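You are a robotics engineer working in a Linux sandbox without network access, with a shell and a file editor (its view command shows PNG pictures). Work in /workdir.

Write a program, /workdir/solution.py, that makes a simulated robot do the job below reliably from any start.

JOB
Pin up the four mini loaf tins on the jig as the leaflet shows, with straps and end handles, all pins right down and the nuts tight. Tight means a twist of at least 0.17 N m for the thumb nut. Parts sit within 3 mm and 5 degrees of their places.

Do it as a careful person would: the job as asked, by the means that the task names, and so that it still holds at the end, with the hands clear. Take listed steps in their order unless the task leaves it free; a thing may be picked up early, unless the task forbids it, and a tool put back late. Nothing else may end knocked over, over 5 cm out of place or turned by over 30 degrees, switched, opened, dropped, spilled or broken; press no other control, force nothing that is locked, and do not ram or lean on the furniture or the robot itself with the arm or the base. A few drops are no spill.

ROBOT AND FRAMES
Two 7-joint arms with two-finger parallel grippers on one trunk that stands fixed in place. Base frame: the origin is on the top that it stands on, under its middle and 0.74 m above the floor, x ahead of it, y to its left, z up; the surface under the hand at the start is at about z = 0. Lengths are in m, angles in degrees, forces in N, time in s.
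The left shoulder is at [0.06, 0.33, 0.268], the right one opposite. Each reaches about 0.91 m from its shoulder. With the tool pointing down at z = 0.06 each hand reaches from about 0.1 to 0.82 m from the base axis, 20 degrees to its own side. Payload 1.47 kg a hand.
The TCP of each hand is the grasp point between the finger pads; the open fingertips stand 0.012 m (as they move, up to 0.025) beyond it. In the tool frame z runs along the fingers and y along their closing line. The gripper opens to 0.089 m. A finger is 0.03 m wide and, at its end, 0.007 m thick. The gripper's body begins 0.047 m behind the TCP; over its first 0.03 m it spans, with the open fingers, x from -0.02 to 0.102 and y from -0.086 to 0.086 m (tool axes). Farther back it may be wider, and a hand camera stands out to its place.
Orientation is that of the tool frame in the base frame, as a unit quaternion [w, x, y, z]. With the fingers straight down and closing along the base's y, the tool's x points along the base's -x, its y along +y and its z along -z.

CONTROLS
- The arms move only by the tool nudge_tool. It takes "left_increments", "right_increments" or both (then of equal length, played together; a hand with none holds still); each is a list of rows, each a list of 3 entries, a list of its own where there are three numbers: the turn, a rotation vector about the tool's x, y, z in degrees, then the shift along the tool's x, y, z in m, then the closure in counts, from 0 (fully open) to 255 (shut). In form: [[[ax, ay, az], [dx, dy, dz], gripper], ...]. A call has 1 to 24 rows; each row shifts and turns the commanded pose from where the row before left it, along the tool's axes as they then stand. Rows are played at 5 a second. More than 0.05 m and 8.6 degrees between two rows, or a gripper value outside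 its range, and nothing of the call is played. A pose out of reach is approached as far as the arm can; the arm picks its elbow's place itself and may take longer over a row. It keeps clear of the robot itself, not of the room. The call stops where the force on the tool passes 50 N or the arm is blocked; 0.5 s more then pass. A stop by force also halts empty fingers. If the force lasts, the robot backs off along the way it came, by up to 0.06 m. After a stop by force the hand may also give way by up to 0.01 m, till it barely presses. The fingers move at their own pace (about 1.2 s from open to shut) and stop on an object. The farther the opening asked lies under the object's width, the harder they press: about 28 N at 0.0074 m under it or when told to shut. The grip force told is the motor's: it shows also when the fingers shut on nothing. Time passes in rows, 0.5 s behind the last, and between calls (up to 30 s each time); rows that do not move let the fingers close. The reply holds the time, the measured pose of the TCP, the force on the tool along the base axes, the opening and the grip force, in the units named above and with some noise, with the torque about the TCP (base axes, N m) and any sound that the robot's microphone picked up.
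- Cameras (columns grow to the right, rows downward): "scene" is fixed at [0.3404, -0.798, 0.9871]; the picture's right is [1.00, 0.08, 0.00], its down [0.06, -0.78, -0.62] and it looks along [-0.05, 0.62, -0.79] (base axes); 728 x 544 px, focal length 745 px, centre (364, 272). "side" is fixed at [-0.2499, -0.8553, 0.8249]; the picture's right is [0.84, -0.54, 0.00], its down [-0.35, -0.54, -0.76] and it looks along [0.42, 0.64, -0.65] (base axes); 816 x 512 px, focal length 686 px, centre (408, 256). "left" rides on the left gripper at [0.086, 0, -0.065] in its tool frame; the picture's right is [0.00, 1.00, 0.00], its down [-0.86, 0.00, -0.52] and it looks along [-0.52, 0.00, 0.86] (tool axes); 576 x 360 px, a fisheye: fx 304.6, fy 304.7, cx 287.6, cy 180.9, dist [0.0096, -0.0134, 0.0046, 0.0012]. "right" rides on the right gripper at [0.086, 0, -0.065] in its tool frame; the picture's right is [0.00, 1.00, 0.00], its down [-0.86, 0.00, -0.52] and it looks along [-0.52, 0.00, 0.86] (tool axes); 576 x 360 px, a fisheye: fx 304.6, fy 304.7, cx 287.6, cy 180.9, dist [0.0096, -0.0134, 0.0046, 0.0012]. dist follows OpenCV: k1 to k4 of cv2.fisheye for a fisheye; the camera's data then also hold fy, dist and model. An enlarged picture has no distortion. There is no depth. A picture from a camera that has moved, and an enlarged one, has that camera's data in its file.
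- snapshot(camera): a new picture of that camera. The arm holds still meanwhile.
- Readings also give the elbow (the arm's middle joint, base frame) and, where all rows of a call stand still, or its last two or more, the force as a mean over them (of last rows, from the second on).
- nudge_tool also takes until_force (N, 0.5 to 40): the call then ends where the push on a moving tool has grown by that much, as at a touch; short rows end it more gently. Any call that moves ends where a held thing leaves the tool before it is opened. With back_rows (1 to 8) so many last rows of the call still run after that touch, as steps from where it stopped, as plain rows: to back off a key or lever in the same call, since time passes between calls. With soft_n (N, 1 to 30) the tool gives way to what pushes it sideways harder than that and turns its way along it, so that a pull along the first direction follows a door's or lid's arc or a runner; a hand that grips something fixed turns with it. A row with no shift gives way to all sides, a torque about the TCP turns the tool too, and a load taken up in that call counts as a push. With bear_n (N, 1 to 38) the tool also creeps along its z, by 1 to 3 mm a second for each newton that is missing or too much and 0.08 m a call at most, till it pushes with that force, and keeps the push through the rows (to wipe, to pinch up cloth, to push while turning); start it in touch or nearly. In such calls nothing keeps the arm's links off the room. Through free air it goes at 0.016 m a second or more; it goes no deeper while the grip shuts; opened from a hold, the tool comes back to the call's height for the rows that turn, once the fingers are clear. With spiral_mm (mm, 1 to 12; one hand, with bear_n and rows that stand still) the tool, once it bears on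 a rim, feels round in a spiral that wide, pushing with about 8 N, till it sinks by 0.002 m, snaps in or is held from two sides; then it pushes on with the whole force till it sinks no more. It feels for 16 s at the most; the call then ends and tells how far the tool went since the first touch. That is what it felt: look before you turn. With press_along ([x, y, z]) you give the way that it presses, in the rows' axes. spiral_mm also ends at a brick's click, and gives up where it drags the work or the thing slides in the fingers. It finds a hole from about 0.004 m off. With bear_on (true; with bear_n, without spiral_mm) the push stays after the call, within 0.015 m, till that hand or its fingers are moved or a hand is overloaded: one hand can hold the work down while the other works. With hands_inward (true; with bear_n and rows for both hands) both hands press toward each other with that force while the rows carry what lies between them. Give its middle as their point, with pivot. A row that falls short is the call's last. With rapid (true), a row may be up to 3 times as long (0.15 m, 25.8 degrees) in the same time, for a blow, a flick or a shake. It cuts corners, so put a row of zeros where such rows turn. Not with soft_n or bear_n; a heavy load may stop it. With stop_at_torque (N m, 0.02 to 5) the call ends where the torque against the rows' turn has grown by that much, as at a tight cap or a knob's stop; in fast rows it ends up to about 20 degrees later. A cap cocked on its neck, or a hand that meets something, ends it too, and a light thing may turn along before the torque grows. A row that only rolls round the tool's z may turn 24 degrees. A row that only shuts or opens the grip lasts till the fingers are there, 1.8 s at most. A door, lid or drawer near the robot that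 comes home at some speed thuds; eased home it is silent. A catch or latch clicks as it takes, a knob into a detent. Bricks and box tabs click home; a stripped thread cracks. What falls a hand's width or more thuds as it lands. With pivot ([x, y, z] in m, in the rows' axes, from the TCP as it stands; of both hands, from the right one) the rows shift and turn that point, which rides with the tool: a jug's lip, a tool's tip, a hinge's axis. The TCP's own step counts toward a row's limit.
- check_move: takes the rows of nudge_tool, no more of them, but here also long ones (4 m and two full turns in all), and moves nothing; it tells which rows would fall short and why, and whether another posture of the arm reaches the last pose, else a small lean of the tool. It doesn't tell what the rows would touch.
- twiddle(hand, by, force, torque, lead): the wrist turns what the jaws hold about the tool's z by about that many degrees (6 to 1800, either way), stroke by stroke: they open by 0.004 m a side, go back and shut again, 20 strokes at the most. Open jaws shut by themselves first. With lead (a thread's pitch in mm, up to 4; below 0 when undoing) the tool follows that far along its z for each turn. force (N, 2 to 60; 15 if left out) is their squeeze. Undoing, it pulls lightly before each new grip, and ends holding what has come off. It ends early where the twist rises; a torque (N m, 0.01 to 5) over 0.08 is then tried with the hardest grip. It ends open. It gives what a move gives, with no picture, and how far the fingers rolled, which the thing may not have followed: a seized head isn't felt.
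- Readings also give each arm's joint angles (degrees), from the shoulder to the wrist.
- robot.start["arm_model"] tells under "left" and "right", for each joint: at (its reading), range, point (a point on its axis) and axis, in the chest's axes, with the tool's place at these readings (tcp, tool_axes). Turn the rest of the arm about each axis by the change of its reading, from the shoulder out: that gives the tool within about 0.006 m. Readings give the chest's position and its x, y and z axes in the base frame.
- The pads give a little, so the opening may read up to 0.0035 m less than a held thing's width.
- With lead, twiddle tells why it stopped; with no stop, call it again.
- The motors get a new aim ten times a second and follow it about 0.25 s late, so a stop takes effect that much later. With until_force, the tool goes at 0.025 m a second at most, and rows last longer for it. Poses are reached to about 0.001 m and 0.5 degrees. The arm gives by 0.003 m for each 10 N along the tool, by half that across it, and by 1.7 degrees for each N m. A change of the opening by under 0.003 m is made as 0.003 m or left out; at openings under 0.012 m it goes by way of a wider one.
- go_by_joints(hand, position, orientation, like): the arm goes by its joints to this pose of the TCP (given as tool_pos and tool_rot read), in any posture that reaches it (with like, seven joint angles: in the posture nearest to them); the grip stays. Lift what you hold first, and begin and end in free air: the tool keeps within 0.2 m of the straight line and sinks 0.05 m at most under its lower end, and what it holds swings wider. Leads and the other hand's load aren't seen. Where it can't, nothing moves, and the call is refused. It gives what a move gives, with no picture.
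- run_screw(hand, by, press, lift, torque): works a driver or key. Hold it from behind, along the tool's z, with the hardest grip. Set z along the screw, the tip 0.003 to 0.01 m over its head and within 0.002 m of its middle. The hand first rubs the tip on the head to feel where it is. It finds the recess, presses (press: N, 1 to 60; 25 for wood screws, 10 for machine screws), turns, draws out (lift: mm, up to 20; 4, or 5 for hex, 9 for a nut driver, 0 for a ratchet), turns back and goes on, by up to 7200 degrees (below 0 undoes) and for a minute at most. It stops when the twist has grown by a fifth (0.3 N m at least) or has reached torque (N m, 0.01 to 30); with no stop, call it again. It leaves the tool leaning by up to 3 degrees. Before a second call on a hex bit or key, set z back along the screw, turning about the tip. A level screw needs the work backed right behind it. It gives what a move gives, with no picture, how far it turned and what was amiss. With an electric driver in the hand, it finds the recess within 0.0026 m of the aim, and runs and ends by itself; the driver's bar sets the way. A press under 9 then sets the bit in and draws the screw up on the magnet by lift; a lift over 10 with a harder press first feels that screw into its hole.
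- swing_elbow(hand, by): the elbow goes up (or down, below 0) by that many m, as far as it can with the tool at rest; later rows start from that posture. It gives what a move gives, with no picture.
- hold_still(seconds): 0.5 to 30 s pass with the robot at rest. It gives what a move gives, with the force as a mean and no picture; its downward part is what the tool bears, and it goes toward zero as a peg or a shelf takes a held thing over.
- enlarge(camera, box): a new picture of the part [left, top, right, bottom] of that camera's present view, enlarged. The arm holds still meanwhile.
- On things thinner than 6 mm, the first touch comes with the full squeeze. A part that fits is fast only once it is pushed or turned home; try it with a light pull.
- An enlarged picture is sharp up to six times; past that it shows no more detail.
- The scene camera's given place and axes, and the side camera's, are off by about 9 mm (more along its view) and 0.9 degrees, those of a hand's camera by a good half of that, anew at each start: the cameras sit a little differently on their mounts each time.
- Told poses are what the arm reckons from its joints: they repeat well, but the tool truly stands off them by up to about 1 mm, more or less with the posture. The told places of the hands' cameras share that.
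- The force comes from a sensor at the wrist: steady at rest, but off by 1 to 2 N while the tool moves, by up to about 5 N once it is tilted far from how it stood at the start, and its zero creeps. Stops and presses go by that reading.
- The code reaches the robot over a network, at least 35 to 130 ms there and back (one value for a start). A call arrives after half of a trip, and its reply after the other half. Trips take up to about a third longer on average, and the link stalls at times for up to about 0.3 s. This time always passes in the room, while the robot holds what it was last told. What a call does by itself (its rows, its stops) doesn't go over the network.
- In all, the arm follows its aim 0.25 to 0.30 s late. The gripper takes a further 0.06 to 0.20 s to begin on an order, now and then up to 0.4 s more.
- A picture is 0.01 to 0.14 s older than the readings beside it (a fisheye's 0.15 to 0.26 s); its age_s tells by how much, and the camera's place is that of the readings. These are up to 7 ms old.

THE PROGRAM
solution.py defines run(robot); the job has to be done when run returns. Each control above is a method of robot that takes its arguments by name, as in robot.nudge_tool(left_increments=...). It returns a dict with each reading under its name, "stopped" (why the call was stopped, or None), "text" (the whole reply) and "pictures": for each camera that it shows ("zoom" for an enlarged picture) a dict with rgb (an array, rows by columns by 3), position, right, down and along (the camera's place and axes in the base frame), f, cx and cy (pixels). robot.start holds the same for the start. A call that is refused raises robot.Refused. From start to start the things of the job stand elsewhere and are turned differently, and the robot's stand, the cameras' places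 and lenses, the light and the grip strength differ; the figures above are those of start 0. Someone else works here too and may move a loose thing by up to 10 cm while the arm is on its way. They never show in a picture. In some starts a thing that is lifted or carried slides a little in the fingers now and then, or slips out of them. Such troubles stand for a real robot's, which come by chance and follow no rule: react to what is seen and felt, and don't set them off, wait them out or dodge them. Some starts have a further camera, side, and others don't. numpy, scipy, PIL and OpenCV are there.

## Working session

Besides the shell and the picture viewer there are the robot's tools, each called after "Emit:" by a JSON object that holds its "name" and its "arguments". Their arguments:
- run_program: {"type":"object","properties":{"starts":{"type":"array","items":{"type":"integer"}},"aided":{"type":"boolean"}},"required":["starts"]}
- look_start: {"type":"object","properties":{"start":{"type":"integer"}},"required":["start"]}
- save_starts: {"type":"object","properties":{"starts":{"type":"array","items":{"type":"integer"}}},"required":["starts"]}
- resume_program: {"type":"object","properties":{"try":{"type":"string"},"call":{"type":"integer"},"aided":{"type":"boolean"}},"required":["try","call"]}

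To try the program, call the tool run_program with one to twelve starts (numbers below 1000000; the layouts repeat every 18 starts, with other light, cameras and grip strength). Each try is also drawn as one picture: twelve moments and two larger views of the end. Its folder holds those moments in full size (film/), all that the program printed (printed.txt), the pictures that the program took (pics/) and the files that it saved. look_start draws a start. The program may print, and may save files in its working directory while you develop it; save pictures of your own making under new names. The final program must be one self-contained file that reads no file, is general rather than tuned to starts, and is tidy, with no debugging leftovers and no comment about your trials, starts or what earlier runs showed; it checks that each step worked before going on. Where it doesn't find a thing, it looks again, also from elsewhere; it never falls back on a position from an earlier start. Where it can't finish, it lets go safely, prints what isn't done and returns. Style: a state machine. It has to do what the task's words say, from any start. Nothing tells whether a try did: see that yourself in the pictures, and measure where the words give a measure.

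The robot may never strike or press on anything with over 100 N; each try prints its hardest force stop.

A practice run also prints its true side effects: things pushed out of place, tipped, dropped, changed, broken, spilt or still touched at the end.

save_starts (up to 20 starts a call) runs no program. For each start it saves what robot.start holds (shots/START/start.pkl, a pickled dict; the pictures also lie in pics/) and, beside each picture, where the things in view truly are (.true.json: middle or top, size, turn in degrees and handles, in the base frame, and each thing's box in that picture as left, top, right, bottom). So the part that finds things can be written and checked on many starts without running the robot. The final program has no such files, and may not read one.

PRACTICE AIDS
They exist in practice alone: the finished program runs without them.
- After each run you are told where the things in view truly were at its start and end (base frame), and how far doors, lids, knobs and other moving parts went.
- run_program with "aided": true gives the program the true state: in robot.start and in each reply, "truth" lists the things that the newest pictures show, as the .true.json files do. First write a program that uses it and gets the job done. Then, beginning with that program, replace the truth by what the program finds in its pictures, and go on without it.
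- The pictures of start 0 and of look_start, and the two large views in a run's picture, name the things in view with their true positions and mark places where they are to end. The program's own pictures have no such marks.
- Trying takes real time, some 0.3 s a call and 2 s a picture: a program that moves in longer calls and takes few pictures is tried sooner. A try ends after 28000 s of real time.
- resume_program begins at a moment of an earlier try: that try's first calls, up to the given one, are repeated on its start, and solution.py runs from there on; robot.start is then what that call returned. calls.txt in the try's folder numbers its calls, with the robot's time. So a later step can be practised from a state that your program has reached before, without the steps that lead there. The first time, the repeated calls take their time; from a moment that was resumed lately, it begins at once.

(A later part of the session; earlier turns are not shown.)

```bash
cd /workdir; cat src/10_geometry.py src/20_view.py src/25_arm.py
```

```text
from collections import Counter
from dataclasses import dataclass
from functools import partial
from itertools import islice, product

import cv2
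import numpy as np
from scipy.optimize import least_squares
from scipy.spatial.transform import Rotation

# ---------------------------------------------------------------------------
# Geometry.  A pose is a 4x4 matrix; lengths are in metres, angles in degrees.
# ---------------------------------------------------------------------------


def wrap(angle, period=360.0):
    return (angle + period / 2) % period - period / 2


def pose(position=(0, 0, 0), turn=(0, 0, 0)):
    """A pose from a position and a rotation vector, or a stack of them."""
    result = np.tile(np.eye(4), (*np.shape(position)[:-1], 1, 1))
    result[..., :3, :3] = Rotation.from_rotvec(turn, degrees=True).as_matrix()
    result[..., :3, 3] = position
    return result


def flat(x, y, z=0.0, yaw=0.0):
    return pose((x, y, z), (0, 0, yaw))


def shifted(start, x=0.0, y=0.0, z=0.0):
    """The pose moved along the base's axes."""
    return pose((x, y, z)) @ start


def at_height(start, z):
    return shifted(start, z=z - start[2, 3])


def inverse(matrix):
    return np.linalg.inv(matrix)


def apply(matrix, points):
    return np.asarray(points, float) @ matrix[:3, :3].T + matrix[:3, 3]


def turn_of(matrix):
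    return Rotation.from_matrix(matrix[:3, :3]).as_rotvec(degrees=True)


def bearing(vector):
    return np.degrees(np.arctan2(vector[1], vector[0]))


def yaw_of(matrix):
    """Heading of a pose's x axis, read off its (nearly level) y axis."""
    return bearing(matrix[:3, 1]) - 90 * np.sign(matrix[2, 2])


def lean_of(matrix):
    """Angle between a pose's z axis and the vertical line."""
    return np.degrees(np.arccos(min(1.0, abs(matrix[2, 2]))))


def gap(a, b):
    """Level distance between two poses."""
    return np.linalg.norm(a[:2, 3] - b[:2, 3])


def fingers_down(position, facing, tilt=0.0):
    """A tool pose with the camera towards `facing`, raised by `tilt`."""
    return flat(*position, facing) @ pose(turn=(0, -tilt, 0)) @ pose(turn=(180, 0, 0))


def fingertip_reach(opening):
    """How far the fingertips stand beyond the TCP."""
    return np.interp(opening, [0, 0.015, 0.03, 0.045, 0.06, 0.075, 0.089],
                     [0.0245, 0.0254, 0.0252, 0.0238, 0.0212, 0.0175, 0.0125])


class Setback(Exception):
    """A step did not work; the state machine decides how to go on."""


# ---------------------------------------------------------------------------
# Pictures and outline fitting
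# ---------------------------------------------------------------------------

CAMERA_MOUNT = (pose((0.086, 0, -0.0648), (0, -31.13, 0)) @ pose(turn=(0, 0, 90)))


def colour_channels(rgb):
    """Log brightness, log red/green and log green/blue."""
    r, g, b = np.moveaxis(np.log(rgb.astype(np.float32) + 14), -1, 0)
    return np.stack([(r + g + b) / 3, r - g, g - b], -1)


def edge_field(channels, blur, floor):
    """Edge directions as doubled-angle vectors whose length saturates at 1."""
    smooth = cv2.GaussianBlur(channels * np.float32([1, 1.5, 1.5]), (0, 0), blur)
    dx = cv2.Sobel(smooth, cv2.CV_32F, 1, 0) / 8
    dy = cv2.Sobel(smooth, cv2.CV_32F, 0, 1) / 8
    xx, yy, xy = (dx * dx).sum(-1), (dy * dy).sum(-1), (dx * dy).sum(-1)
    return np.stack([xx - yy, 2 * xy], -1) / (xx + yy + floor ** 2)[..., None]


def lookup(image, pixels):
    """Bilinear samples of an image at pixels of any leading shape."""
    flat_pixels = pixels.reshape(-1, 2).astype(np.float32)
    count = len(flat_pixels)
    rows = np.zeros((-(-count // 2048) * 2048, 2), np.float32)
    rows[:count] = flat_pixels
    values = cv2.remap(image, rows.reshape(-1, 2048, 2), None, cv2.INTER_LINEAR,
                       borderMode=cv2.BORDER_REPLICATE)
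    return values.reshape(len(rows), -1)[:count].reshape(*pixels.shape[:-1], -1)


def project(lens, points):
    """Pixels of points that are given in the camera's own frame."""
    x, y, z = np.moveaxis(points, -1, 0)
    if lens.get("model") == "fisheye":
        radius = np.maximum(np.hypot(x, y), 1e-9)
        angle = np.arctan2(radius, z)
        scale = angle * np.polyval([*lens["dist"][::-1], 1], np.minimum(angle, 1.3) ** 2) / radius
    else:
        scale = 1 / np.maximum(z, 1e-4)
    return np.stack([lens["f"] * x * scale + lens["cx"],
                     lens.get("fy", lens["f"]) * y * scale + lens["cy"]], -1)


class View:
    """A hand camera's picture with the tool's pose and opening at that moment."""

    def __init__(self, picture, tool, mount, opening):
        self.lens = picture
        self.tool = tool
        self.opening = opening
        self.camera = tool @ mount
        self.channels = colour_channels(picture["rgb"])
        self._fields = {}

    @property
    def eye(self):
        return self.camera[:3, 3]

    def pixels(self, points):
        return project(self.lens, (points - self.eye) @ self.camera[:3, :3])

    def shows(self, pixels, margin=2):
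        rows, columns = self.channels.shape[:2]
        return ((pixels >= margin) & (pixels <= [columns - 1 - margin, rows - 1 - margin])).all(-1)

    def pixel_size(self, point):
        return np.linalg.norm(point - self.eye) / self.lens["f"]

    def colours(self, points):
        return lookup(self.channels, self.pixels(points))

    def field(self, blur):
        if blur not in self._fields:
            self._fields[blur] = edge_field(self.channels, blur, 0.022 / blur)
        return self._fields[blur]

    def plan(self, frame, half_x, half_y, step):
        """The picture redrawn on a pose's xy plane: colours, points, coverage."""
        x, y = np.meshgrid(np.arange(-half_x, half_x + step / 2, step),
                           np.arange(-half_y, half_y + step / 2, step))
        points = apply(frame, np.stack([x, y, np.zeros_like(x)], -1))
        pixels = self.pixels(points)
        return lookup(self.channels, pixels), points, self.shows(pixels)


def circle(x, y, z, radius, count=24, weight=1.0, start=0.0, sweep=360.0):
    """Outline samples: rows of point (3), tangent (3) and weight."""
    a = np.radians(start + sweep * (np.arange(count) + 0.5) / count)
    one = np.ones(count)
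    return np.stack([x + radius * np.cos(a), y + radius * np.sin(a), z * one,
                     -np.sin(a), np.cos(a), 0 * one, weight * one], -1)


def line(first, last, count=12, weight=0.3):
    first, last = np.array(first, float), np.array(last, float)
    points = first + np.linspace(0, 1, count)[:, None] * (last - first)
    tangent = (last - first) / np.linalg.norm(last - first)
    return np.hstack([points, np.tile([*tangent, weight], (count, 1))])


def trace(view, outline, places):
    """Pixels and unit normals of an outline at one pose or a stack of them."""
    axes = np.swapaxes(places[..., :3, :3], -1, -2)
    points = outline[:, :3] @ axes + places[..., None, :3, 3]
    pixels = view.pixels(points)
    along = view.pixels(points + 1e-4 * outline[:, 3:6] @ axes) - pixels
    along /= np.linalg.norm(along, axis=-1, keepdims=True) + 1e-12
    return pixels, along[..., ::-1] * [1, -1]


def support(view, outline, places, blur=1.2):
    """How well the picture's edges follow an outline, from about 0 to 1."""
    pixels, normals = trace(view, outline, places)
    nx, ny = normals[..., 0], normals[..., 1]
    field = lookup(view.field(blur), pixels)
    agreement = field[..., 0] * (nx * nx - ny * ny) + field[..., 1] * 2 * nx * ny
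    seen = view.shows(pixels)
    return (np.maximum(agreement, -0.3) * seen).sum(-1) / np.maximum(seen.sum(-1), 0.5 * len(outline))


def nearest_edges(view, pixels, normals, reach):
    """Offsets along the normals to the best edge within reach, and its strength."""
    steps = np.arange(-np.ceil(reach) - 2, np.ceil(reach) + 2.1, 0.5)
    across = pixels[:, None] + steps[:, None] * normals[:, None]
    along = normals[:, None, ::-1] * [1, -1]
    profile = sum(lookup(view.channels, across + k * along) for k in (-1, 0, 1)) / 3
    slope = np.linalg.norm((profile[:, 4:] - profile[:, :-4]) * [1, 1.5, 1.5], axis=-1)
    steps = steps[2:-2]
    peaks = (slope[:, 1:-1] >= slope[:, :-2]) & (slope[:, 1:-1] >= slope[:, 2:])
    strength = slope[:, 1:-1] ** 2 / (slope[:, 1:-1] ** 2 + 0.1 ** 2)
    merit = peaks * strength * np.exp(-0.5 * (steps[1:-1] / reach) ** 2)
    best = merit.argmax(1)
    rows = np.arange(len(pixels))
    before, top, after = (slope[rows, best + k] for k in range(3))
    fine = np.clip(0.5 * (before - after) / (before - 2 * top + after - 1e-9), -0.5, 0.5)
    return steps[best + 1] + 0.5 * fine, merit[rows, best] * view.shows(pixels)


def fit(view, outline, place, spread, reach, prior=None):
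    """Refines a pose until the outline lies on the picture's edges.

    spread: how far the pose may be from `prior` (three lengths, three angles,
    in its own axes).  reach: how far from the outline edges are sought.
    """
    prior = place if prior is None else prior
    spread = np.maximum(spread, 1e-7)
    relative = inverse(prior) @ place
    state = np.r_[relative[:3, 3], turn_of(relative)] / spread

    def placed(values):
        return prior @ pose(values[:3] * spread[:3], values[3:] * spread[3:])

    reach = max(reach / view.pixel_size(apply(place, outline[:, :3].mean(0))), 1.5)
    for _ in range(7):
        pixels, normals = trace(view, outline, placed(state))
        offsets, strength = nearest_edges(view, pixels, normals, reach)
        slopes = np.stack([((view.pixels(apply(placed(state + 1e-3 * unit), outline[:, :3])) - pixels)
                            * normals).sum(-1) / 1e-3 for unit in np.eye(6)], -1)
        change = np.zeros(6)
        for _ in range(4):
            misfit = (offsets - slopes @ change) / (0.4 * reach)
            weights = outline[:, 6] * strength / (1 + misfit ** 2)
            change = np.linalg.solve(slopes.T * weights @ slopes + np.eye(6),
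                                     slopes.T * weights @ offsets - state)
        state = state + change
        reach = max(0.65 * reach, 1.5)
    return placed(state)


def shifts(reach, step):
    """A square grid of level shifts, as poses."""
    steps = np.arange(-reach, reach + step / 2, step)
    return pose(list(product(steps, steps, [0])))


def locate(view, outline, place, reach, turn=0.0):
    """Finds an outline near an expected pose in its plane: (pose, support)."""
    size = view.pixel_size(apply(place, outline[:, :3].mean(0)))
    step = max(size, reach / 20)
    tries = place @ shifts(reach, step)
    best = tries[support(view, outline, tries, 1.2 if step < 1.6 * size else 2.4).argmax()]
    found = fit(view, outline, best, (0.003, 0.003, 0, 0, 0, turn), max(1.5 * step, 0.0005))
    return found, support(view, outline, found)


def peaks(response, least, window):
    """Rows and columns of a map's local maxima, the strongest first."""
    tops = (response >= cv2.dilate(response, np.ones((window, window)))) & (response > least)
    rows, columns = np.nonzero(tops)
    order = np.argsort(-response[rows, columns])
    return list(zip(rows[order], columns[order]))


# ---------------------------------------------------------------------------
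# Where an arm's links go
# ---------------------------------------------------------------------------


class Arm:
    def __init__(self, start, side):
        model = start["arm_model"][side]
        chest = np.array(start["chest position"])
        self.zero = np.array(model["at"])
        self.limits = np.array(model["range"])
        self.points = np.array(model["point"]) + chest
        self.axes = np.array(model["axis"])
        self.tool = pose(model["tcp"] + chest)
        self.tool[:3, :3] = np.transpose(model["tool_axes"])

    def forward(self, angles):
        """A point on each joint's axis, the axes, and the tool's pose."""
        turns = Rotation.from_rotvec(self.axes * (angles - self.zero)[:, None], degrees=True)
        chain, points, axes = np.eye(4), [], []
        for turn, point, axis in zip(turns.as_matrix(), self.points, self.axes):
            points.append(apply(chain, point))
            axes.append(chain[:3, :3] @ axis)
            link = np.eye(4)
            link[:3, :3], link[:3, 3] = turn, point - turn @ point
            chain = chain @ link
        return np.array(points), np.array(axes), chain @ self.tool

    def follow(self, angles, tools):
        """The postures along tool poses; the arm moves its joints as little as it can."""
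        angles, postures = np.array(angles), []
        for goal in tools:
            for _ in range(2):
                points, axes, tool = self.forward(angles)
                slopes = np.vstack([np.cross(axes, tool[:3, 3] - points).T, axes.T])
                error = np.r_[goal[:3, 3] - tool[:3, 3], np.radians(turn_of(goal @ inverse(tool)))]
                angles = angles + np.degrees(
                    slopes.T @ np.linalg.solve(slopes @ slopes.T + 1e-4 * np.eye(6), error))
            postures.append(angles)
        return np.array(postures)

    def balls(self, angles):
        """Balls (x, y, z, radius) round the forearm, which bulges outward.
        A tightly folded arm may swing its elbow aside, which needs more room."""
        points, axes, _ = self.forward(angles)
        elbow, wrist, out = points[3], points[5], axes[3] * np.sign(points[0, 1])
        backward = -angles[1] * np.sign(np.cos(np.radians(angles[2])))
        swing = np.clip(max(0.005 * (angles[3] - 162), 0.02 * (backward - 58)), 0, 0.15)
        return np.array([(*elbow + 0.095 * out, 0.048 + swing), (*elbow - 0.02 * out, 0.06 + swing),
                         (*wrist + 0.27 * axes[4] * np.sign(axes[4] @ (elbow - wrist)) + 0.08 * out, 0.048),
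                         (*wrist + 0.065 * axes[5] * np.sign(points[0, 1]), 0.042), (*wrist, 0.075)])
```

```bash
cd /workdir; cat src/30_hand.py src/40_jig.py
```

```text
# ---------------------------------------------------------------------------
# One arm with its gripper and camera
# ---------------------------------------------------------------------------

OPEN = 0.089
WRIST = (0, 0, -0.25)


class Hand:
    def __init__(self, robot, side):
        self.robot = robot
        self.side = side
        self.reading = robot.start
        self.lens = robot.start["pictures"][side]
        self.arm = Arm(robot.start, side)
        self.shoulder = self.arm.points[0, :2]
        self.mount = CAMERA_MOUNT
        self.jig = None
        self.closure = self.counts(self.read("width"))
        self.adopt()

    # -- readings ------------------------------------------------------------

    def read(self, name):
        return self.reading[f"{self.side}_{name}"]

    def measured(self):
        w, x, y, z = self.read("tool_rot")
        return pose(self.read("tool_pos"), Rotation.from_quat([x, y, z, w]).as_rotvec(degrees=True))

    def radius(self, place):
        return np.linalg.norm(place[:2, 3] - self.shoulder)

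    def heading(self, place):
        return bearing(place[:2, 3] - self.shoulder)

    def twist(self, tool):
        """Roughly the last joint's angle that a tool pose needs."""
        return wrap(yaw_of(tool) - self.heading(tool))

    def twist_now(self):
        joint = self.read("joint angles")[6] * (1 if self.side == "left" else -1)
        return joint + wrap(self.twist(self.aim) - joint)

    # -- paths ---------------------------------------------------------------

    def path(self, stops, step, turn_step, start=None):
        """Poses through the stops, in steps of at most these sizes."""
        poses = []
        start, twist = (self.aim, self.twist_now()) if start is None else (start, self.twist(start))
        for goal in stops:
            turn = wrap(yaw_of(goal) - yaw_of(start))
            swing = wrap(self.heading(goal) - self.heading(start))
            if abs(twist + turn - swing) > 180 and abs(turn) + abs(swing) > 25:
                turn -= 360 * np.sign(twist + turn - swing)
            twist += turn - swing
            poses += self.leg(start, goal, turn, step, turn_step)
            start = goal
        return poses or [start]

    def leg(self, start, goal, turn, step, turn_step):
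        """The wrist goes straight, but round the arm's own foot."""
        axes = pose(turn=turn_of(start))
        lean = turn_of(inverse(flat(0, 0, 0, turn) @ axes) @ goal)
        first, last = (apply(end, WRIST)[:2] - self.shoulder for end in (start, goal))
        least = min(np.linalg.norm(first), np.linalg.norm(last), 0.27)
        swing = wrap(bearing(last) - bearing(first))

        def between(share):
            tool = flat(0, 0, 0, share * turn) @ axes @ pose(turn=share * lean)
            wrist = first + share * (last - first)
            radius = max(np.linalg.norm(wrist), least)
            heading = np.radians(bearing(wrist) if abs(swing) < 100 else bearing(first) + share * swing)
            wrist = radius * np.array([np.cos(heading), np.sin(heading)])
            return shifted(tool, *(self.shoulder + wrist - apply(tool, WRIST)[:2]),
                           start[2, 3] + share * (goal[2, 3] - start[2, 3]))

        track = np.array([between(share)[:3, 3] for share in np.linspace(0, 1, 9)])
        length = 8 * np.linalg.norm(np.diff(track, axis=0), axis=1).max()
        count = int(np.ceil(max(length / step, (abs(turn) + np.linalg.norm(lean)) / turn_step) - 1e-6))
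        return [between((k + 1) / count) for k in range(count)]

    def rows(self, poses):
        steps = [inverse(a) @ b for a, b in zip([self.aim] + poses, poses)]
        return [[turn_of(s).tolist(), s[:3, 3].tolist(), self.closure] for s in steps]

    def reaches(self, stops):
        """Asks the robot whether the arm gets through these poses."""
        for coarseness in (1, 1.5, 2.2):
            poses = self.path(stops, 0.12 * coarseness, 50 * coarseness)
            if len(poses) <= 24:
                try:
                    reply = self.robot.check_move(**{f"{self.side}_increments": self.rows(poses)})
                except self.robot.Refused:
                    return False
                return "fall short" not in reply["text"]
        return False

    # -- moves ---------------------------------------------------------------

    def play(self, poses, **options):
        """Plays poses as rows and keeps track of the commanded pose; returns
        why the robot stopped, or None."""
        for first in range(0, len(poses), 24):
            batch, start = poses[first:first + 24], self.aim
            self.reading = self.robot.nudge_tool(
                **{f"{self.side}_increments": self.rows(batch)}, **options)
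            stopped, measured = self.reading["stopped"], self.measured()
            if "out of reach" in self.reading["text"] and np.linalg.norm((batch[-1] - measured)[:3, 3]) > 0.003:
                stopped = stopped or "out of reach"
            way = batch[-1][:3, 3] - start[:3, 3]
            if stopped and "row's line" in stopped and np.linalg.norm(way[:2]) < 0.003:
                share = np.clip((measured[2, 3] - start[2, 3]) / (way[2] + 1e-9), 0, 1)
                self.aim = at_height(batch[min(int(share * len(batch)), len(batch) - 1)], measured[2, 3])
            elif stopped or "bear_n" in options or "soft_n" in options:
                self.adopt()
            else:
                self.aim = batch[-1]
            if stopped:
                return stopped
        return None

    def adopt(self):
        """Takes the measured pose for the commanded one until a free move tells better."""
        self.aim, self.samples = self.measured(), 0

    def move(self, *stops, step=0.04, settle=0):
        """A move through free air."""
        poses = self.path(stops, step, 8.0)
        stopped = self.play(poses + poses[-1:] * settle)
        error = inverse(self.aim) @ self.measured()
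        miss = max(np.linalg.norm(error[:3, 3]) / 0.004, np.linalg.norm(turn_of(error)) / 2)
        if stopped or miss > (1 if self.samples else 3):
            self.adopt()
            raise Setback(f"the {self.side} arm did not get there ({stopped or 'it fell short'})")
        # The joints move in small steps; averaging finds the commanded pose.
        self.samples = min(self.samples + 1, 5)
        self.aim = self.aim @ pose(error[:3, 3] / self.samples, turn_of(error) / self.samples)

    def raise_elbow(self):
        """Brings the elbow back over the line from the shoulder to the wrist."""
        points = self.arm.forward(np.array(self.read("joint angles")))[0]
        line_of_arm = points[5, :2] - self.shoulder
        across = np.array([-line_of_arm[1], line_of_arm[0]]) / np.linalg.norm(line_of_arm)
        if abs((points[3, :2] - self.shoulder) @ across) > 0.04:
            try:
                self.reading = self.robot.swing_elbow(hand=self.side, by=0.2)
            except self.robot.Refused:
                pass

    def feel(self, goal, force, step=0.003):
        """Moves straight until a touch; returns how far short of the goal it ended."""
        self.play(self.path([goal], step, 2.0), until_force=force)
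        return np.linalg.norm(goal[:3, 3] - self.aim[:3, 3])

    def bear(self, force, rows, way=(), **options):
        """Presses straight down with a steady force, at rest and then along a way."""
        self.play([self.aim] * rows + list(way), bear_n=force,
                  press_along=(-self.aim[2, :3]).tolist(), **options)

    def twiddle(self, torque):
        """Turns a nut on, stroke by stroke; returns whether it got tight."""
        try:
            self.reading = self.robot.twiddle(hand=self.side, by=1800, lead=1.0, torque=torque, force=15)
        except self.robot.Refused:
            self.reading = self.robot.hold_still(seconds=0.5)
        self.closure = self.counts(self.read("width"))
        self.adopt()
        return "rose to the torque" in (self.reading["stopped"] or "")

    # -- fingers -------------------------------------------------------------

    @staticmethod
    def counts(opening):
        return int(np.clip(round((0.0892 - opening) / 0.000352), 0, 255))

    def open_to(self, opening):
        if self.closure != self.counts(opening):
            self.closure = self.counts(opening)
            self.play([self.aim])

    def shut(self):
        self.closure = 255
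        self.play([self.aim])

    def holds(self, width):
        return self.closure == 255 and abs(self.read("width") - width) < min(0.6 * width, 0.002 + 0.05 * width)

    def is_empty(self):
        return self.closure < 255 or self.read("width") < 0.001

    # -- camera --------------------------------------------------------------

    def view_of(self, picture):
        axes = np.eye(4)
        axes[:3, :3] = np.stack([picture["right"], picture["down"], picture["along"]], -1)
        tool = pose(self.read("tool_pos"), turn_of(axes @ inverse(CAMERA_MOUNT)))
        return View(picture, tool, self.mount, self.read("width"))

    def snapshot(self):
        return self.view_of(self.robot.snapshot(camera=self.side)["pictures"][self.side])

    def look(self, points, margin=12):
        """An enlarged picture that takes in the given points."""
        pixels = project(self.lens, apply(inverse(self.measured() @ self.mount), points))
        size = np.array(self.lens["rgb"].shape[1::-1])
        low, high = np.clip(pixels.min(0) - margin, 0, size), np.clip(pixels.max(0) + margin, 0, size)
        side = np.minimum(max(*(high - low), 100), size)
        corner = np.clip((low + high - side) / 2, 0, size - side)
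        box = [int(v) for v in (*corner, *(corner + side))]
        return self.view_of(self.robot.enlarge(camera=self.side, box=box)["pictures"]["zoom"])


# ---------------------------------------------------------------------------
# The jig.  Its frame lies on the bench under its middle: x across it, away
# from the robot, y along it.
# ---------------------------------------------------------------------------

FORMER_TOP = 0.057
FORMERS = (-0.117, -0.039, 0.039, 0.117)
ROWS = (-0.032, 0.032)
STUDS = (-0.176, 0.176)
FORMER_HOLES = np.array([(x, y, FORMER_TOP) for y in FORMERS for x in ROWS])
FORMER_HOLE_RADIUS = 0.0028


def spot_jig(view):
    """The jig's rough pose from its row of bright wooden blocks: (pose, match)."""
    step = 0.004
    x, y = np.meshgrid(np.arange(-0.06, 0.061, step), np.arange(-0.2, 0.201, step))
    pattern = np.zeros(x.shape, np.float32)
    for middle, half in [(f, 0.019) for f in FORMERS] + [(s, 0.013) for s in STUDS]:
        pattern[(abs(y - middle) <= half) & (abs(x) <= 0.047)] = 1
    pattern = cv2.GaussianBlur(pattern, (0, 0), 1)
    best = None, -1
    for yaw in range(-90, 90, 2):
        colours, points, seen = view.plan(flat(*view.eye[:2], FORMER_TOP, yaw), 0.6, 0.6, step)
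        glow = np.exp(colours[..., 0] / 2) * (colours[..., 1] + colours[..., 2])
        glow = np.where(seen, glow, np.median(glow[seen])).astype(np.float32)
        match = cv2.matchTemplate(glow, pattern, cv2.TM_CCOEFF_NORMED)
        match[cv2.matchTemplate(np.float32(seen), np.ones_like(pattern), cv2.TM_CCORR)
              < 0.9 * pattern.size] = 0
        row, column = np.unravel_index(match.argmax(), match.shape)
        if match[row, column] > best[1]:
            middle = points[row + pattern.shape[0] // 2, column + pattern.shape[1] // 2]
            best = flat(*middle[:2], 0, yaw), match[row, column]
    return best


def sight_former_holes(view, jig, reach):
    """The formers' holes in a picture, as (place on the jig, pixel) pairs."""
    sightings = []
    for hole in FORMER_HOLES:
        point = apply(jig, hole)
        if view.shows(view.pixels(point), 8) and clear_of_fingers(view, point):
            place, score = locate(view, circle(0, 0, 0, FORMER_HOLE_RADIUS), pose(point), reach)
            if score > 0.7:
                sightings.append((hole, view.pixels(place[:3, 3])))
    return sightings


def clear_of_fingers(view, points):
    """Whether the lines of sight to points pass the fingers."""
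    eye, opening = apply(inverse(view.tool), view.eye), view.opening
    rays = apply(inverse(view.tool), points) - eye
    x, y, z = np.moveaxis(eye + np.linspace(0.3, 1, 30).reshape(-1, *[1] * rays.ndim) * rays, -1, 0)
    tip = fingertip_reach(opening)
    thickness = 0.009 + np.clip(tip - 0.02 - z, 0, 0.03)
    return ~((abs(x) < 0.017) & (z < tip + 0.001)
             & (abs(y) > opening / 2 - 0.001) & (abs(y) < opening / 2 + thickness)).any(0)


def solve_mount(shots, jig):
    """The camera's true mount and the jig's pose from sightings of its holes:
    (mount, jig, typical misfit)."""
    spread = np.array([0.006] * 3 + [0.8] * 3 + [0.03, 0.03, 0.001, 5])

    def unpack(values):
        v = values * spread
        return pose(v[:3]) @ CAMERA_MOUNT @ pose(turn=v[3:6]), jig @ flat(*v[6:])

    def misfits(values):
        mount, place = unpack(values)
        result = []
        for view, sightings in shots:
            holes, pixels = (np.array(column) for column in zip(*sightings))
            points = apply(inverse(view.tool @ mount) @ place, holes)
            result.append(((project(view.lens, points) - pixels) * points[:, 2:] / view.lens["f"]).ravel())
        return np.concatenate(result)

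    values = np.zeros(10)
    for loss in ("soft_l1", "cauchy"):
        values = least_squares(lambda v: np.r_[misfits(v) / 0.0002, v], values, loss=loss, f_scale=3.0).x
    return (*unpack(values), np.percentile(abs(misfits(values)), 80))
```

```bash
cd /workdir; cat src/45_parts.py src/50_seeing.py
```

```text
# ---------------------------------------------------------------------------
# The parts.  A part's frame has z up, as it sits on the jig, from the face that
# it rests on there; x runs along a flat part's length.
# ---------------------------------------------------------------------------

FINGER_HALF_WIDTH = 0.015
FINGERTIP = 0.025


@dataclass(eq=False)
class Kind:
    name: str
    half: tuple             # half length and half width of its top face
    top: float              # height of that face
    tint: tuple             # the mix of colour channels that sets it off from wood
    rest: float             # its height where it is laid out
    supply: tuple           # where on the bench, from the jig, the search begins
    opening: float          # of the fingers that go round it
    width: float            # of the fingers that hold it
    hover: float            # distance from which it is looked at before the grip
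    depth: float            # how far it goes down into or over its seat
    cruise: float           # height at which it is carried over the bench

    def lowest(self, place):
        return apply(place, self.hull)[:, 2].min()

    def highest(self, place):
        return apply(place, self.hull)[:, 2].max()

    def sunk(self, place):
        """Whether it stands with a shank in a hole."""
        return place[2, 2] > 0.95 and self.hull[:, 2].min() < 0

    def footing(self, place):
        """The height of what a part in this pose rests on."""
        return place[2, 3] if self.sunk(place) else self.lowest(place)

    def on_table(self, lean):
        attitude = pose(turn=(0, lean, 0))
        return shifted(attitude, z=-self.lowest(attitude))

    def centre(self, place):
        return apply(place, self.middle)


@dataclass(eq=False)
class Flat(Kind):
    """A part made of sheet."""
    period: int             # turn after which it looks the same
    outline: np.ndarray     # edges seen from above; those of weight 1 tell it apart
    tips: list              # where the fingertips may go, the best first
    tilts: tuple            # how the fingers may lean
    leans: list             # (roll, pitch) with which it may lie against things

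    def __post_init__(self):
        self.middle, self.pinched = (0, 0, self.top), self.tips[0]
        self.hull = np.array([(u * self.half[0], v * self.half[1], z) for u in np.linspace(-1, 1, 5)
                              for v in (-1, 1) for z in (0, self.outline[:, 2].max())])

    def edges(self, place, eye, held):
        return self.outline

    def distance(self, points):
        x, y, z = points.T
        return np.maximum(np.maximum(abs(x) - self.half[0], abs(y) - self.half[1]) - 0.06 * self.top,
                          z - self.hull[:, 2].max())

    def overlap(self, a, b):
        return (abs((inverse(a) @ b)[:2, 3]) < 1.7 * np.array(self.half)).all()

    def attitudes(self, yaw, astray):
        return [flat(0, 0, 0, yaw + turn) @ pose(turn=(*lean, 0)) for turn in range(0, self.period, 180)
                for lean in [(0, 0)] + self.leans * astray]

    def needs_prop(self, place):
        """A flat part may lean on its like or on things far from its corners."""
        return False

    def spread(self, place, loose):
        return np.array([0.003, 0.003, 0.004 * loose, 5 * loose, 5 * loose, 3])

    def grips(self, part):
        """(effort, the part's pose, the tool's pose in its frame) for each way to take it."""
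        for tip, facing, tilt in product(self.tips, (0, 180), self.tilts):
            yield (abs(tilt) / 40 + (tip != self.tips[0]), part,
                   fingers_down(tip, facing, tilt) @ pose((0.009 * np.sign(tilt), 0, -FINGERTIP)))


@dataclass(eq=False)
class Round(Kind):
    """A turned part with a head."""
    profile: list           # cylinders (low, high, radius), the head first
    bulge: float            # how far the head's flanks stand out beyond its rims
    bore: float             # radius of a hole along its axis, or 0
    bite: float             # how far the fingertips go past the head's middle
    socket: tuple           # height and radius of the hole that shows its seat
    lying: float            # its lean when it lies on its side

    period = 45

    def __post_init__(self):
        self.middle = self.pinched = (0, 0, np.mean(self.profile[0][:2]))
        self.hull = np.vstack([circle(0, 0, z, radius, 8, start=-22.5)[:, :3]
                               for low, high, radius in self.profile for z in (low, high)])

    def edges(self, place, eye, held):
        """The rims and flanks that show from an eye point."""
        eye = apply(inverse(place), eye)
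        profile = [part for part in self.profile if held or part[0] >= 0 or not self.sunk(place)]
        side = np.cross((0, 0, 1), eye) / np.hypot(*eye[:2])
        slant = np.hypot(*eye[:2]) / np.linalg.norm(eye)
        edges = []
        for index, (low, high, radius) in enumerate(profile):
            weight, girth = (1, 0.5, 0.6, 0.6)[index], radius + self.bulge * (index < 2)
            edges += [line(flank + (0, 0, low + 0.001), flank + (0, 0, high - 0.001),
                           round(slant * (high - low) / 0.0012), weight)
                      for flank in (girth * side, -girth * side)]
            edges += [circle(0, 0, z, radius, 28, weight) for z in (low, high) if radius > 0.003]
        edges = np.vstack(edges)
        edges = edges[self.passing(edges[:, :3], eye, profile) > -0.0003]
        if self.bore and slant < 0.9:
            edges = np.vstack([edges, circle(0, 0, self.top * (eye[2] > 0), self.bore, 20, 0.9)])
        return edges

    def distance(self, points, profile=None):
        radial, z = np.hypot(points[..., 0], points[..., 1]), points[..., 2]
        return np.min([np.max([radial - radius, low - z, z - high], 0)
                       for low, high, radius in profile or self.profile], 0)

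    def passing(self, points, eye, profile):
        """How closely the lines of sight through points pass the part."""
        along = np.linspace(-0.04, 0.04, 81)[:, None, None] * eye / np.linalg.norm(eye)
        return self.distance(points + along, profile).min(0)

    def overlap(self, a, b):
        return np.linalg.norm((self.centre(a) - self.centre(b))[:2]) < 1.55 * self.half[0]

    def attitudes(self, yaw, astray):
        ways = [*product(range(0, 360, 15), {90, self.lying}), (0, 180),
                *product(range(0, 360, 24), (24, 42, 60, 110, 130))]
        return [flat(0, 0, 0, turn) @ pose(turn=(0, lean, 0)) for turn, lean in [(0, 0)] + ways * astray]

    def needs_prop(self, place):
        """Whether it could not stay in a pose without leaning on something."""
        lean = np.degrees(np.arccos(np.clip(place[2, 2], -1, 1)))
        return min(abs(lean - steady) for steady in (0, self.lying, 90, 180)) > 8

    def spread(self, place, loose):
        height = 0.003 * loose
        if abs(place[2, 2]) > 0.95:
            return np.array([0.003, 0.003, height, 5 * loose, 5 * loose, 0])
        if self.needs_prop(place):
            return np.array([0.002, 0.002, 0.002, 10, 10, 0])
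        return np.array([height, 0.003, 0.003, 8, 12 * loose, 0])

    def grips(self, part):
        """(effort, the part's pose, the tool's pose in its frame) for each way to take it.
        A part that must be stood up is taken aslant, in a corner of the pads."""
        centre, upright = self.centre(part), part[2, 2] > 0.95
        if abs(part[2, 2]) > 0.95:
            facings = range(0, 360, 45)
        else:
            facings = bearing(part[:3, 2]) + np.array([0, 180])
        room = centre[2] - self.footing(part) - 0.0007
        bite = self.bite if upright else 0.0045
        holds = [(0, 0), (15, None), (-15, None)]
        if not upright:
            holds += [(0, -0.009), (0, 0.009), (35, None), (45, None), (55, None)]
        for facing in facings:
            for tilt, aside in holds:
                if aside is None:
                    sine, cosine = abs(np.sin(np.radians(tilt))), np.cos(np.radians(tilt))
                    aside = np.sign(tilt) * np.clip(FINGER_HALF_WIDTH - (room - bite * cosine) / sine, 0, 0.0115)
                tool = fingers_down(centre, facing, tilt) @ pose((aside, 0, bite - FINGERTIP))
                frame = part @ flat(0, 0, 0, bearing(tool[:3, 1] @ part[:3, :3]) - 90)
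                yield abs(tilt) / 60 + 20 * abs(aside), frame, inverse(frame) @ tool


def holes(places, z, radius):
    return np.vstack([circle(x, 0, z, radius) for x in places])


def long_edge(half_x, y, z, count=12):
    return line((0.004 - half_x, y, z), (half_x - 0.004, y, z), count, 0.05)


def end_edges(half_x, low_y, high_y, z):
    return np.vstack([line((x, low_y + 0.004, z), (x, high_y - 0.004, z), 6, 0.05)
                      for x in (-half_x, half_x)])


def leans(rolls, pitches):
    return ([(sign * roll, 0) for roll in rolls for sign in (-1, 1)]
            + [(0, sign * pitch) for pitch in pitches for sign in (-1, 1)])


GREY = (0, -1, -1)

TIN = Flat(
    "tin", half=(0.051, 0.023), top=0.042, tint=GREY, rest=0.0, supply=(-0.03, 0.3),
    opening=0.063, width=0.05, hover=0.07, depth=0.04, cruise=0.05, period=180,
    outline=np.vstack([holes(ROWS, 0.042, 0.0024), end_edges(0.051, -0.023, 0.023, 0.041),
                       long_edge(0.051, -0.023, 0.041), long_edge(0.051, 0.023, 0.041)]),
    tips=[(x, 0, 0.021) for x in (0, 0.022, -0.022)], tilts=(0, 15, -15, 30, -30),
    leans=leans((15, 30), (10, 20, 30)))
STRAP = Flat(
    "strap", half=(0.189, 0.01), top=0.0025, tint=GREY, rest=0.0142, supply=(0.14, 0),
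    opening=0.028, width=0.02, hover=0.06, depth=0.021, cruise=0.03, period=180,
    outline=np.vstack([holes(FORMERS, 0.0025, 0.0024), holes(STUDS, 0.0025, 0.0033),
                       end_edges(0.189, -0.01, 0.01, 0.0025),
                       long_edge(0.189, -0.01, 0.0025, 48), long_edge(0.189, 0.01, 0.0025, 48)]),
    tips=[(x, y, -0.0027) for x in (0, 0.078, -0.078) for y in (0, 0.002, -0.002)],
    tilts=(0,), leans=leans((), (3,)))
PIN = Round(
    "pin", half=(0.007, 0.007), top=0.02, tint=(0, 1, -0.3), rest=0.025, supply=(-0.04, -0.29),
    opening=0.024, width=0.0137, hover=0.04, depth=0.02, cruise=0.053,
    profile=[(0.0072, 0.0198, 0.0064), (0.0002, 0.0072, 0.0063), (-0.0165, 0, 0.002), (-0.02, -0.0165, 0.0012)],
    bulge=0.0003, bore=0, bite=0.008, socket=(0.0, 0.0024), lying=90)
HANDLE = Flat(                          # its lip stands on the +y side
    "end handle", half=(0.048, 0.016), top=0.0025, tint=GREY, rest=0.0, supply=(0.15, -0.3),
    opening=0.016, width=0.0023, hover=0.06, depth=0.018, cruise=0.04, period=360,
    outline=np.vstack([holes(ROWS, 0.0025, 0.0033), end_edges(0.048, -0.013, 0.019, 0.0025),
                       long_edge(0.048, -0.013, 0.0025), long_edge(0.041, 0.0178, 0.017)]),
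    tips=[(0, 0.0178, 0.006)], tilts=(0, 15, -15), leans=leans((15, 30), (10, 20)))
NUT = Round(
    "thumb nut", half=(0.013, 0.013), top=0.027, tint=(0, -1, 1), rest=0.004, supply=(-0.04, -0.33),
    opening=0.038, width=0.0247, hover=0.04, depth=0.009, cruise=0.04,
    profile=[(0.0163, 0.0267, 0.0123), (0, 0.0163, 0.0075)],
    bulge=0, bore=0.0032, bite=0.0027, socket=(-0.006, 0.0033), lying=73)

# The leaflet's steps: each part with its seat on the jig.
STEPS = ([(TIN, flat(0, y, 0.018)) for y in FORMERS]
         + [(STRAP, flat(x, 0, 0.06, 90)) for x in ROWS]
         + [(PIN, flat(x, y, 0.0625)) for y in FORMERS for x in ROWS]
         + [(HANDLE, flat(0, y, 0.0625, 0 if y > 0 else 180)) for y in STUDS]
         + [(NUT, flat(x, y, 0.071)) for y in STUDS for x in ROWS])
NUT_TRAVEL = 0.0063     # from set on to tight
NUT_TORQUE = 0.25


# ---------------------------------------------------------------------------
# Seeing the parts
# ---------------------------------------------------------------------------


def in_sight(view, kind, place, held=False):
    """The samples of a part's outline that the picture shows past the fingers."""
    outline = kind.edges(place, view.eye, held)
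    points = apply(place, outline[:, :3])
    return outline[view.shows(view.pixels(points), 4) & clear_of_fingers(view, points)]


def colouring(view, kind, place):
    """How well a turned part's colour fills its outline and ends there, from 0 to 1."""
    grid = shifts(0.021, 0.0015)[:, :3, 3]
    points = kind.centre(place) + grid @ view.camera[:3, :3].T
    points = points[view.shows(view.pixels(points)) & clear_of_fingers(view, points)]
    distance = kind.passing(*(apply(inverse(place), p) for p in (points, view.eye)), kind.profile[:2])
    tint = view.colours(points) @ kind.tint
    inside, ring = tint[distance < -0.0007], tint[(distance > 0.0012) & (distance < 0.004)]
    if min(len(inside), len(ring)) < 10:
        return 0.0
    high, low = np.median(inside), np.median(ring)
    agreement = np.mean(inside > low + 0.3 * (high - low)) - np.mean(ring > low + 0.6 * (high - low))
    return max(agreement, 0) * np.clip((high - low) / 0.25, 0, 1)


def likeness(view, kind, place, held=False):
    """Support for a part: each group of its edges must show."""
    outline = in_sight(view, kind, place, held)
    weights, counts = np.unique(outline[:, 6], return_counts=True)
    if counts[weights == 1].sum() < (8 if held else 14):
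        return 0.0
    blur = 1.2 * np.clip(round(0.0003 / view.pixel_size(place[:3, 3])), 1, 3)
    scores = [support(view, outline[outline[:, 6] == weight], place, blur) for weight in weights[counts >= 6]]
    score = min(np.mean(scores), 1.25 * min(scores))
    if isinstance(kind, Round) and not held:
        return np.sqrt(max(score, 0)) * colouring(view, kind, place)
    return score


def glimpses(view, kind, astray):
    """Rough middles and headings of the patches that have a part's colour and size.
    A flat part that is astray may lie on its like, where only its edges show."""
    square = isinstance(kind, Flat)
    step, margin = (0.003 if square else 0.002), 0.008
    height = (0.012 if astray else kind.rest) + kind.middle[2]
    above = view.eye[2] - height
    middle = view.eye[:2] + 0.5 * above * view.camera[:2, 2] / max(-view.camera[2, 2], 0.5)
    reach = np.clip(1.3 * above, 0.2, 0.42)
    colours, points, seen = view.plan(flat(*middle, height), reach, reach, step)
    tint = colours @ np.float32(kind.tint)
    tint = np.clip(np.where(seen, tint - np.median(tint[seen]), 0), -0.1, 0.6).astype(np.float32)
    field = np.float32(edge_field(colours, 0.7, 0.03) * seen[..., None])
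    count = int((np.hypot(*kind.half) + margin) / step)
    x, y = np.meshgrid(*[np.arange(-count, count + 1) * step] * 2)
    yaws = np.arange(0, 180, np.degrees(0.008 / kind.half[0])) if square else [0.0]

    def mean(image, mask):
        return cv2.filter2D(image, -1, np.float32(mask / mask.sum()))

    by_colour, by_edges = [], []
    for yaw in yaws:
        u, v, _ = np.moveaxis(apply(flat(0, 0, 0, -yaw), np.stack([x, y, 0 * x], -1)), -1, 0)
        ends, sides = abs(u) - kind.half[0], abs(v) - kind.half[1]
        outside = np.maximum(ends, sides) if square else np.hypot(u, v) - kind.half[0]
        masks = outside <= 0, (outside > 0) & (outside <= margin)
        on_face, on_rim = (mean(tint, mask) for mask in masks)
        variance = sum(mean(tint ** 2, mask) for mask in masks) / 2 - (on_face + on_rim) ** 2 / 4
        by_colour.append((on_face - on_rim) / 2 / np.sqrt(np.maximum(variance, 0) + 0.05 ** 2))
        if square and astray:
            along = field @ np.float32([np.cos(np.radians(2 * yaw)), np.sin(np.radians(2 * yaw))])
            rim = abs(outside) < 0.6 * step
            by_edges.append(np.min([mean(along, rim & (ends > sides))]
                                   + [mean(-along, rim & (ends < sides) & (v * side > 0)) for side in (-1, 1)], 0))
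    return [(points[row, column], yaws[matches[:, row, column].argmax()])
            for matches, most in ((np.array(by_colour), 24), (np.array(by_edges), 8)) if len(matches)
            for row, column in peaks(matches.max(0), 0.4, 2 * int(kind.half[1] / step) + 1)[:most]]


def resting_poses(view, kind, point, yaw, bench, astray):
    """The poses in which a part might rest with its middle seen at a point: as
    it is laid out or, if parts are astray, any way up on whatever is there."""
    poses = []
    for attitude in kind.attitudes(yaw, astray):
        for level in bench.levels if astray else [kind.rest]:
            middle = kind.centre(attitude)
            height = level + middle[2] - kind.footing(attitude)
            seen = point + (view.eye - point) * (height - point[2]) / (view.eye[2] - point[2])
            place = pose(seen - middle) @ attitude
            on_its_block = kind is PIN and level == kind.rest and lean_of(place) < 10
            if not astray or (kind.sunk(place) == on_its_block and bench.bears(apply(place, kind.hull), level)
                              and bench.steadies(kind, place, 0.008)):
                poses.append(place)
    return poses


def sift(view, kind, outline, starts, spread, seed):
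    """A pose near the starts whose outline follows the picture's edges.  The best
    of many random tries are varied again and again, by less and less."""
    random, middle = np.random.default_rng(seed), pose(kind.middle)
    groups = [outline[outline[:, 6] == weight] for weight in np.unique(outline[:, 6])]
    best = np.array(starts) @ middle
    for scale in (1, 0.7, 0.5, 0.35, 0.25, 0.15):
        steps = random.normal(size=(2500, 6)) * spread * scale
        tries = best[random.integers(len(best), size=len(steps))] @ pose(steps[:, :3], steps[:, 3:])
        blur = 1.2 * np.clip(round(0.0015 * scale / view.pixel_size(best[0, :3, 3])), 1, 8)
        scores = sum(support(view, group[::1 + len(group) // 36], tries @ inverse(middle), blur) for group in groups)
        sight = view.eye - tries[:, :3, 3]
        edge_on = (sight * tries[:, :3, 2]).sum(1) < 0.2 * np.linalg.norm(sight, axis=1)
        best = tries[np.argsort(edge_on * isinstance(kind, Flat) - scores)[:80]]
    return best[0] @ inverse(middle)


def refine(view, kind, start, spread, reach=0.0012, held=False):
    """A part's exact pose close to a given one: (pose, likeness)."""
    outline = in_sight(view, kind, start, held)
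    if len(outline) < 20:
        return start, 0.0
    found = fit(view, outline, start, spread, reach)
    return found, likeness(view, kind, found, held)


def pin_down(view, kind, starts, reach, bench=None):
    """A resting part's exact pose near one of the expected ones: (pose, likeness).
    With a bench, the part may lean on what is there; of two poses that fit alike,
    the plainer one wins."""
    size, loose = view.pixel_size(starts[0][:3, 3]), bench is not None
    step = max(1.3 * size, reach / (5 if len(starts) > 2 else 9))
    blur = 1.2 * np.clip(round(step / size), 1, 4)
    arcs = np.arange(-int(reach / step), int(reach / step) + 1) * step if isinstance(kind, Flat) else [0]
    leads = []
    for start in starts:
        outline = in_sight(view, kind, start)
        if len(outline) >= 20:
            tries = np.vstack([shifts(reach, step) @ start @ flat(0, 0, 0, np.degrees(arc / kind.half[0]))
                               for arc in arcs])
            scores = support(view, outline[::1 + len(outline) // 70], tries, blur)
            leads.append((scores.max(), tries[scores.argmax()]))
    leads = [lead for _, lead in sorted(leads, key=lambda entry: -entry[0])[:8]]
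    if loose and isinstance(kind, Flat):
        spread = (0.005, 0.005, 0.005, 5, *[0.25 / kind.half[0]] * 2)
        leads += [sift(view, kind, kind.outline, starts, spread, seed) for seed in range(3)]
    best = starts[0], 0.0
    for lead in leads:
        oddness = loose * (lead[2, 2] < 0.99999) * (0.05 if isinstance(kind, Flat) else 0.03)
        looseness = 0.07 if isinstance(kind, Flat) else 0.12
        for freedom in range(1 + loose):
            lead, score = refine(view, kind, lead, kind.spread(lead, freedom), max(1.2 * step, 0.0007))
            if kind.footing(lead) > -0.006 and (not loose or bench.steadies(kind, lead, 0.005)):
                doubt = oddness + max(looseness * freedom, 0.08 * kind.needs_prop(lead))
                best = max(best, (lead, score - doubt), key=lambda entry: entry[1])
    return best


def looks_like_metal(view, kind, place):
    """Whether a flat part's face in a wide picture is no browner than the bench."""
    face = [(u * kind.half[0], v * kind.half[1], kind.top) for u in np.linspace(-0.8, 0.8, 9) for v in (-0.5, 0.5)]
    return np.median(view.colours(apply(place, face)) @ GREY) > np.median(view.channels[::8, ::8] @ GREY) - 0.1


def spot(view, kind, bench, closer=None):
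    """The loose parts of a kind that a picture shows.  Parts that are astray are
    made out in enlarged pictures, which `closer` takes."""
    astray = closer is not None
    seated = [(bench.jig @ seat, 1.0) for other, seat in bench.filled if other is kind]
    found = list(seated)

    def distinct(least):
        parts = []
        for place, score in sorted(found, key=lambda entry: -entry[1]):
            if score > least and not any(kind.overlap(other, place) for other in parts):
                parts.append(place)
        return parts

    for point, yaw in glimpses(view, kind, astray):
        pixel, sure = view.pixels(point), distinct(0.8)
        if len(sure) == sum(other is kind for other, _ in STEPS):
            break
        known = any(np.linalg.norm(view.pixels(kind.centre(place)) - pixel) * view.pixel_size(point) < kind.half[1]
                    for place in sure)
        if not known and view.shows(pixel, 12) and bench.in_range(point):
            plain = resting_poses(view, kind, point, yaw, bench, False)
            place, score = plain[0], 0.0
            if not astray:
                place, score = pin_down(view, kind, plain, 0.008)
            elif looks_like_metal(view, kind, place) if isinstance(kind, Flat) else colouring(view, kind, place) > 0.3:
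                starts = resting_poses(view, kind, point, yaw, bench, True) or plain
                place, score = pin_down(closer(place, 0.028), kind, starts, 0.008, bench)
            if isinstance(kind, Round) or looks_like_metal(view, kind, place):
                found.append((place, score))
    return distinct(0.64)[len(seated):]


def in_grip(view, kind, expected):
    """A held part's pose, which may have slid between the pads: (pose, likeness)."""
    swivel = 0.1 / kind.half[0] * isinstance(kind, Flat)
    spread = (0.002, 0.0007, 0.002, 1, 2, swivel)
    near, outline = refine(view, kind, expected, spread, held=True), in_sight(view, kind, expected, True)
    if near[1] > 0.85 or len(outline) < 20:
        return near
    sunk = [shifted(expected, z=-depth) for depth in np.arange(0, 0.0121, 0.001)]
    leads = [sunk[support(view, outline, np.array(sunk), 2.4).argmax()]]
    leads += [sift(view, kind, outline, sunk, (0.005, 0.0007, 0.002, 1, 6, swivel), seed) for seed in range(3)]
    fits = [near] + [refine(view, kind, lead, spread, held=True) for lead in leads]
    doubts = [0, 0.03] + [0.1 if isinstance(kind, Flat) else 0.2] * 3
    return max(zip(fits, doubts), key=lambda entry: entry[0][1] - entry[1])[0]


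def sight_socket(view, kind, seat):
    """The seat shifted onto the hole that a pin or a nut goes to, where that shows."""
    height, radius = kind.socket
    hole = shifted(seat, z=height)
    sight = view.eye - hole[:3, 3]
    if sight[2] < 0.5 * np.linalg.norm(sight):
        return seat
    hole = flat(*hole[:3, 3], bearing(sight))
    found, score = locate(view, circle(0, 0, 0, radius, 24, 1, -110, 220), hole, 0.002)
    return shifted(seat, *(found - hole)[:2, 3]) if score > 0.6 and gap(found, hole) < 0.0025 else seat
```

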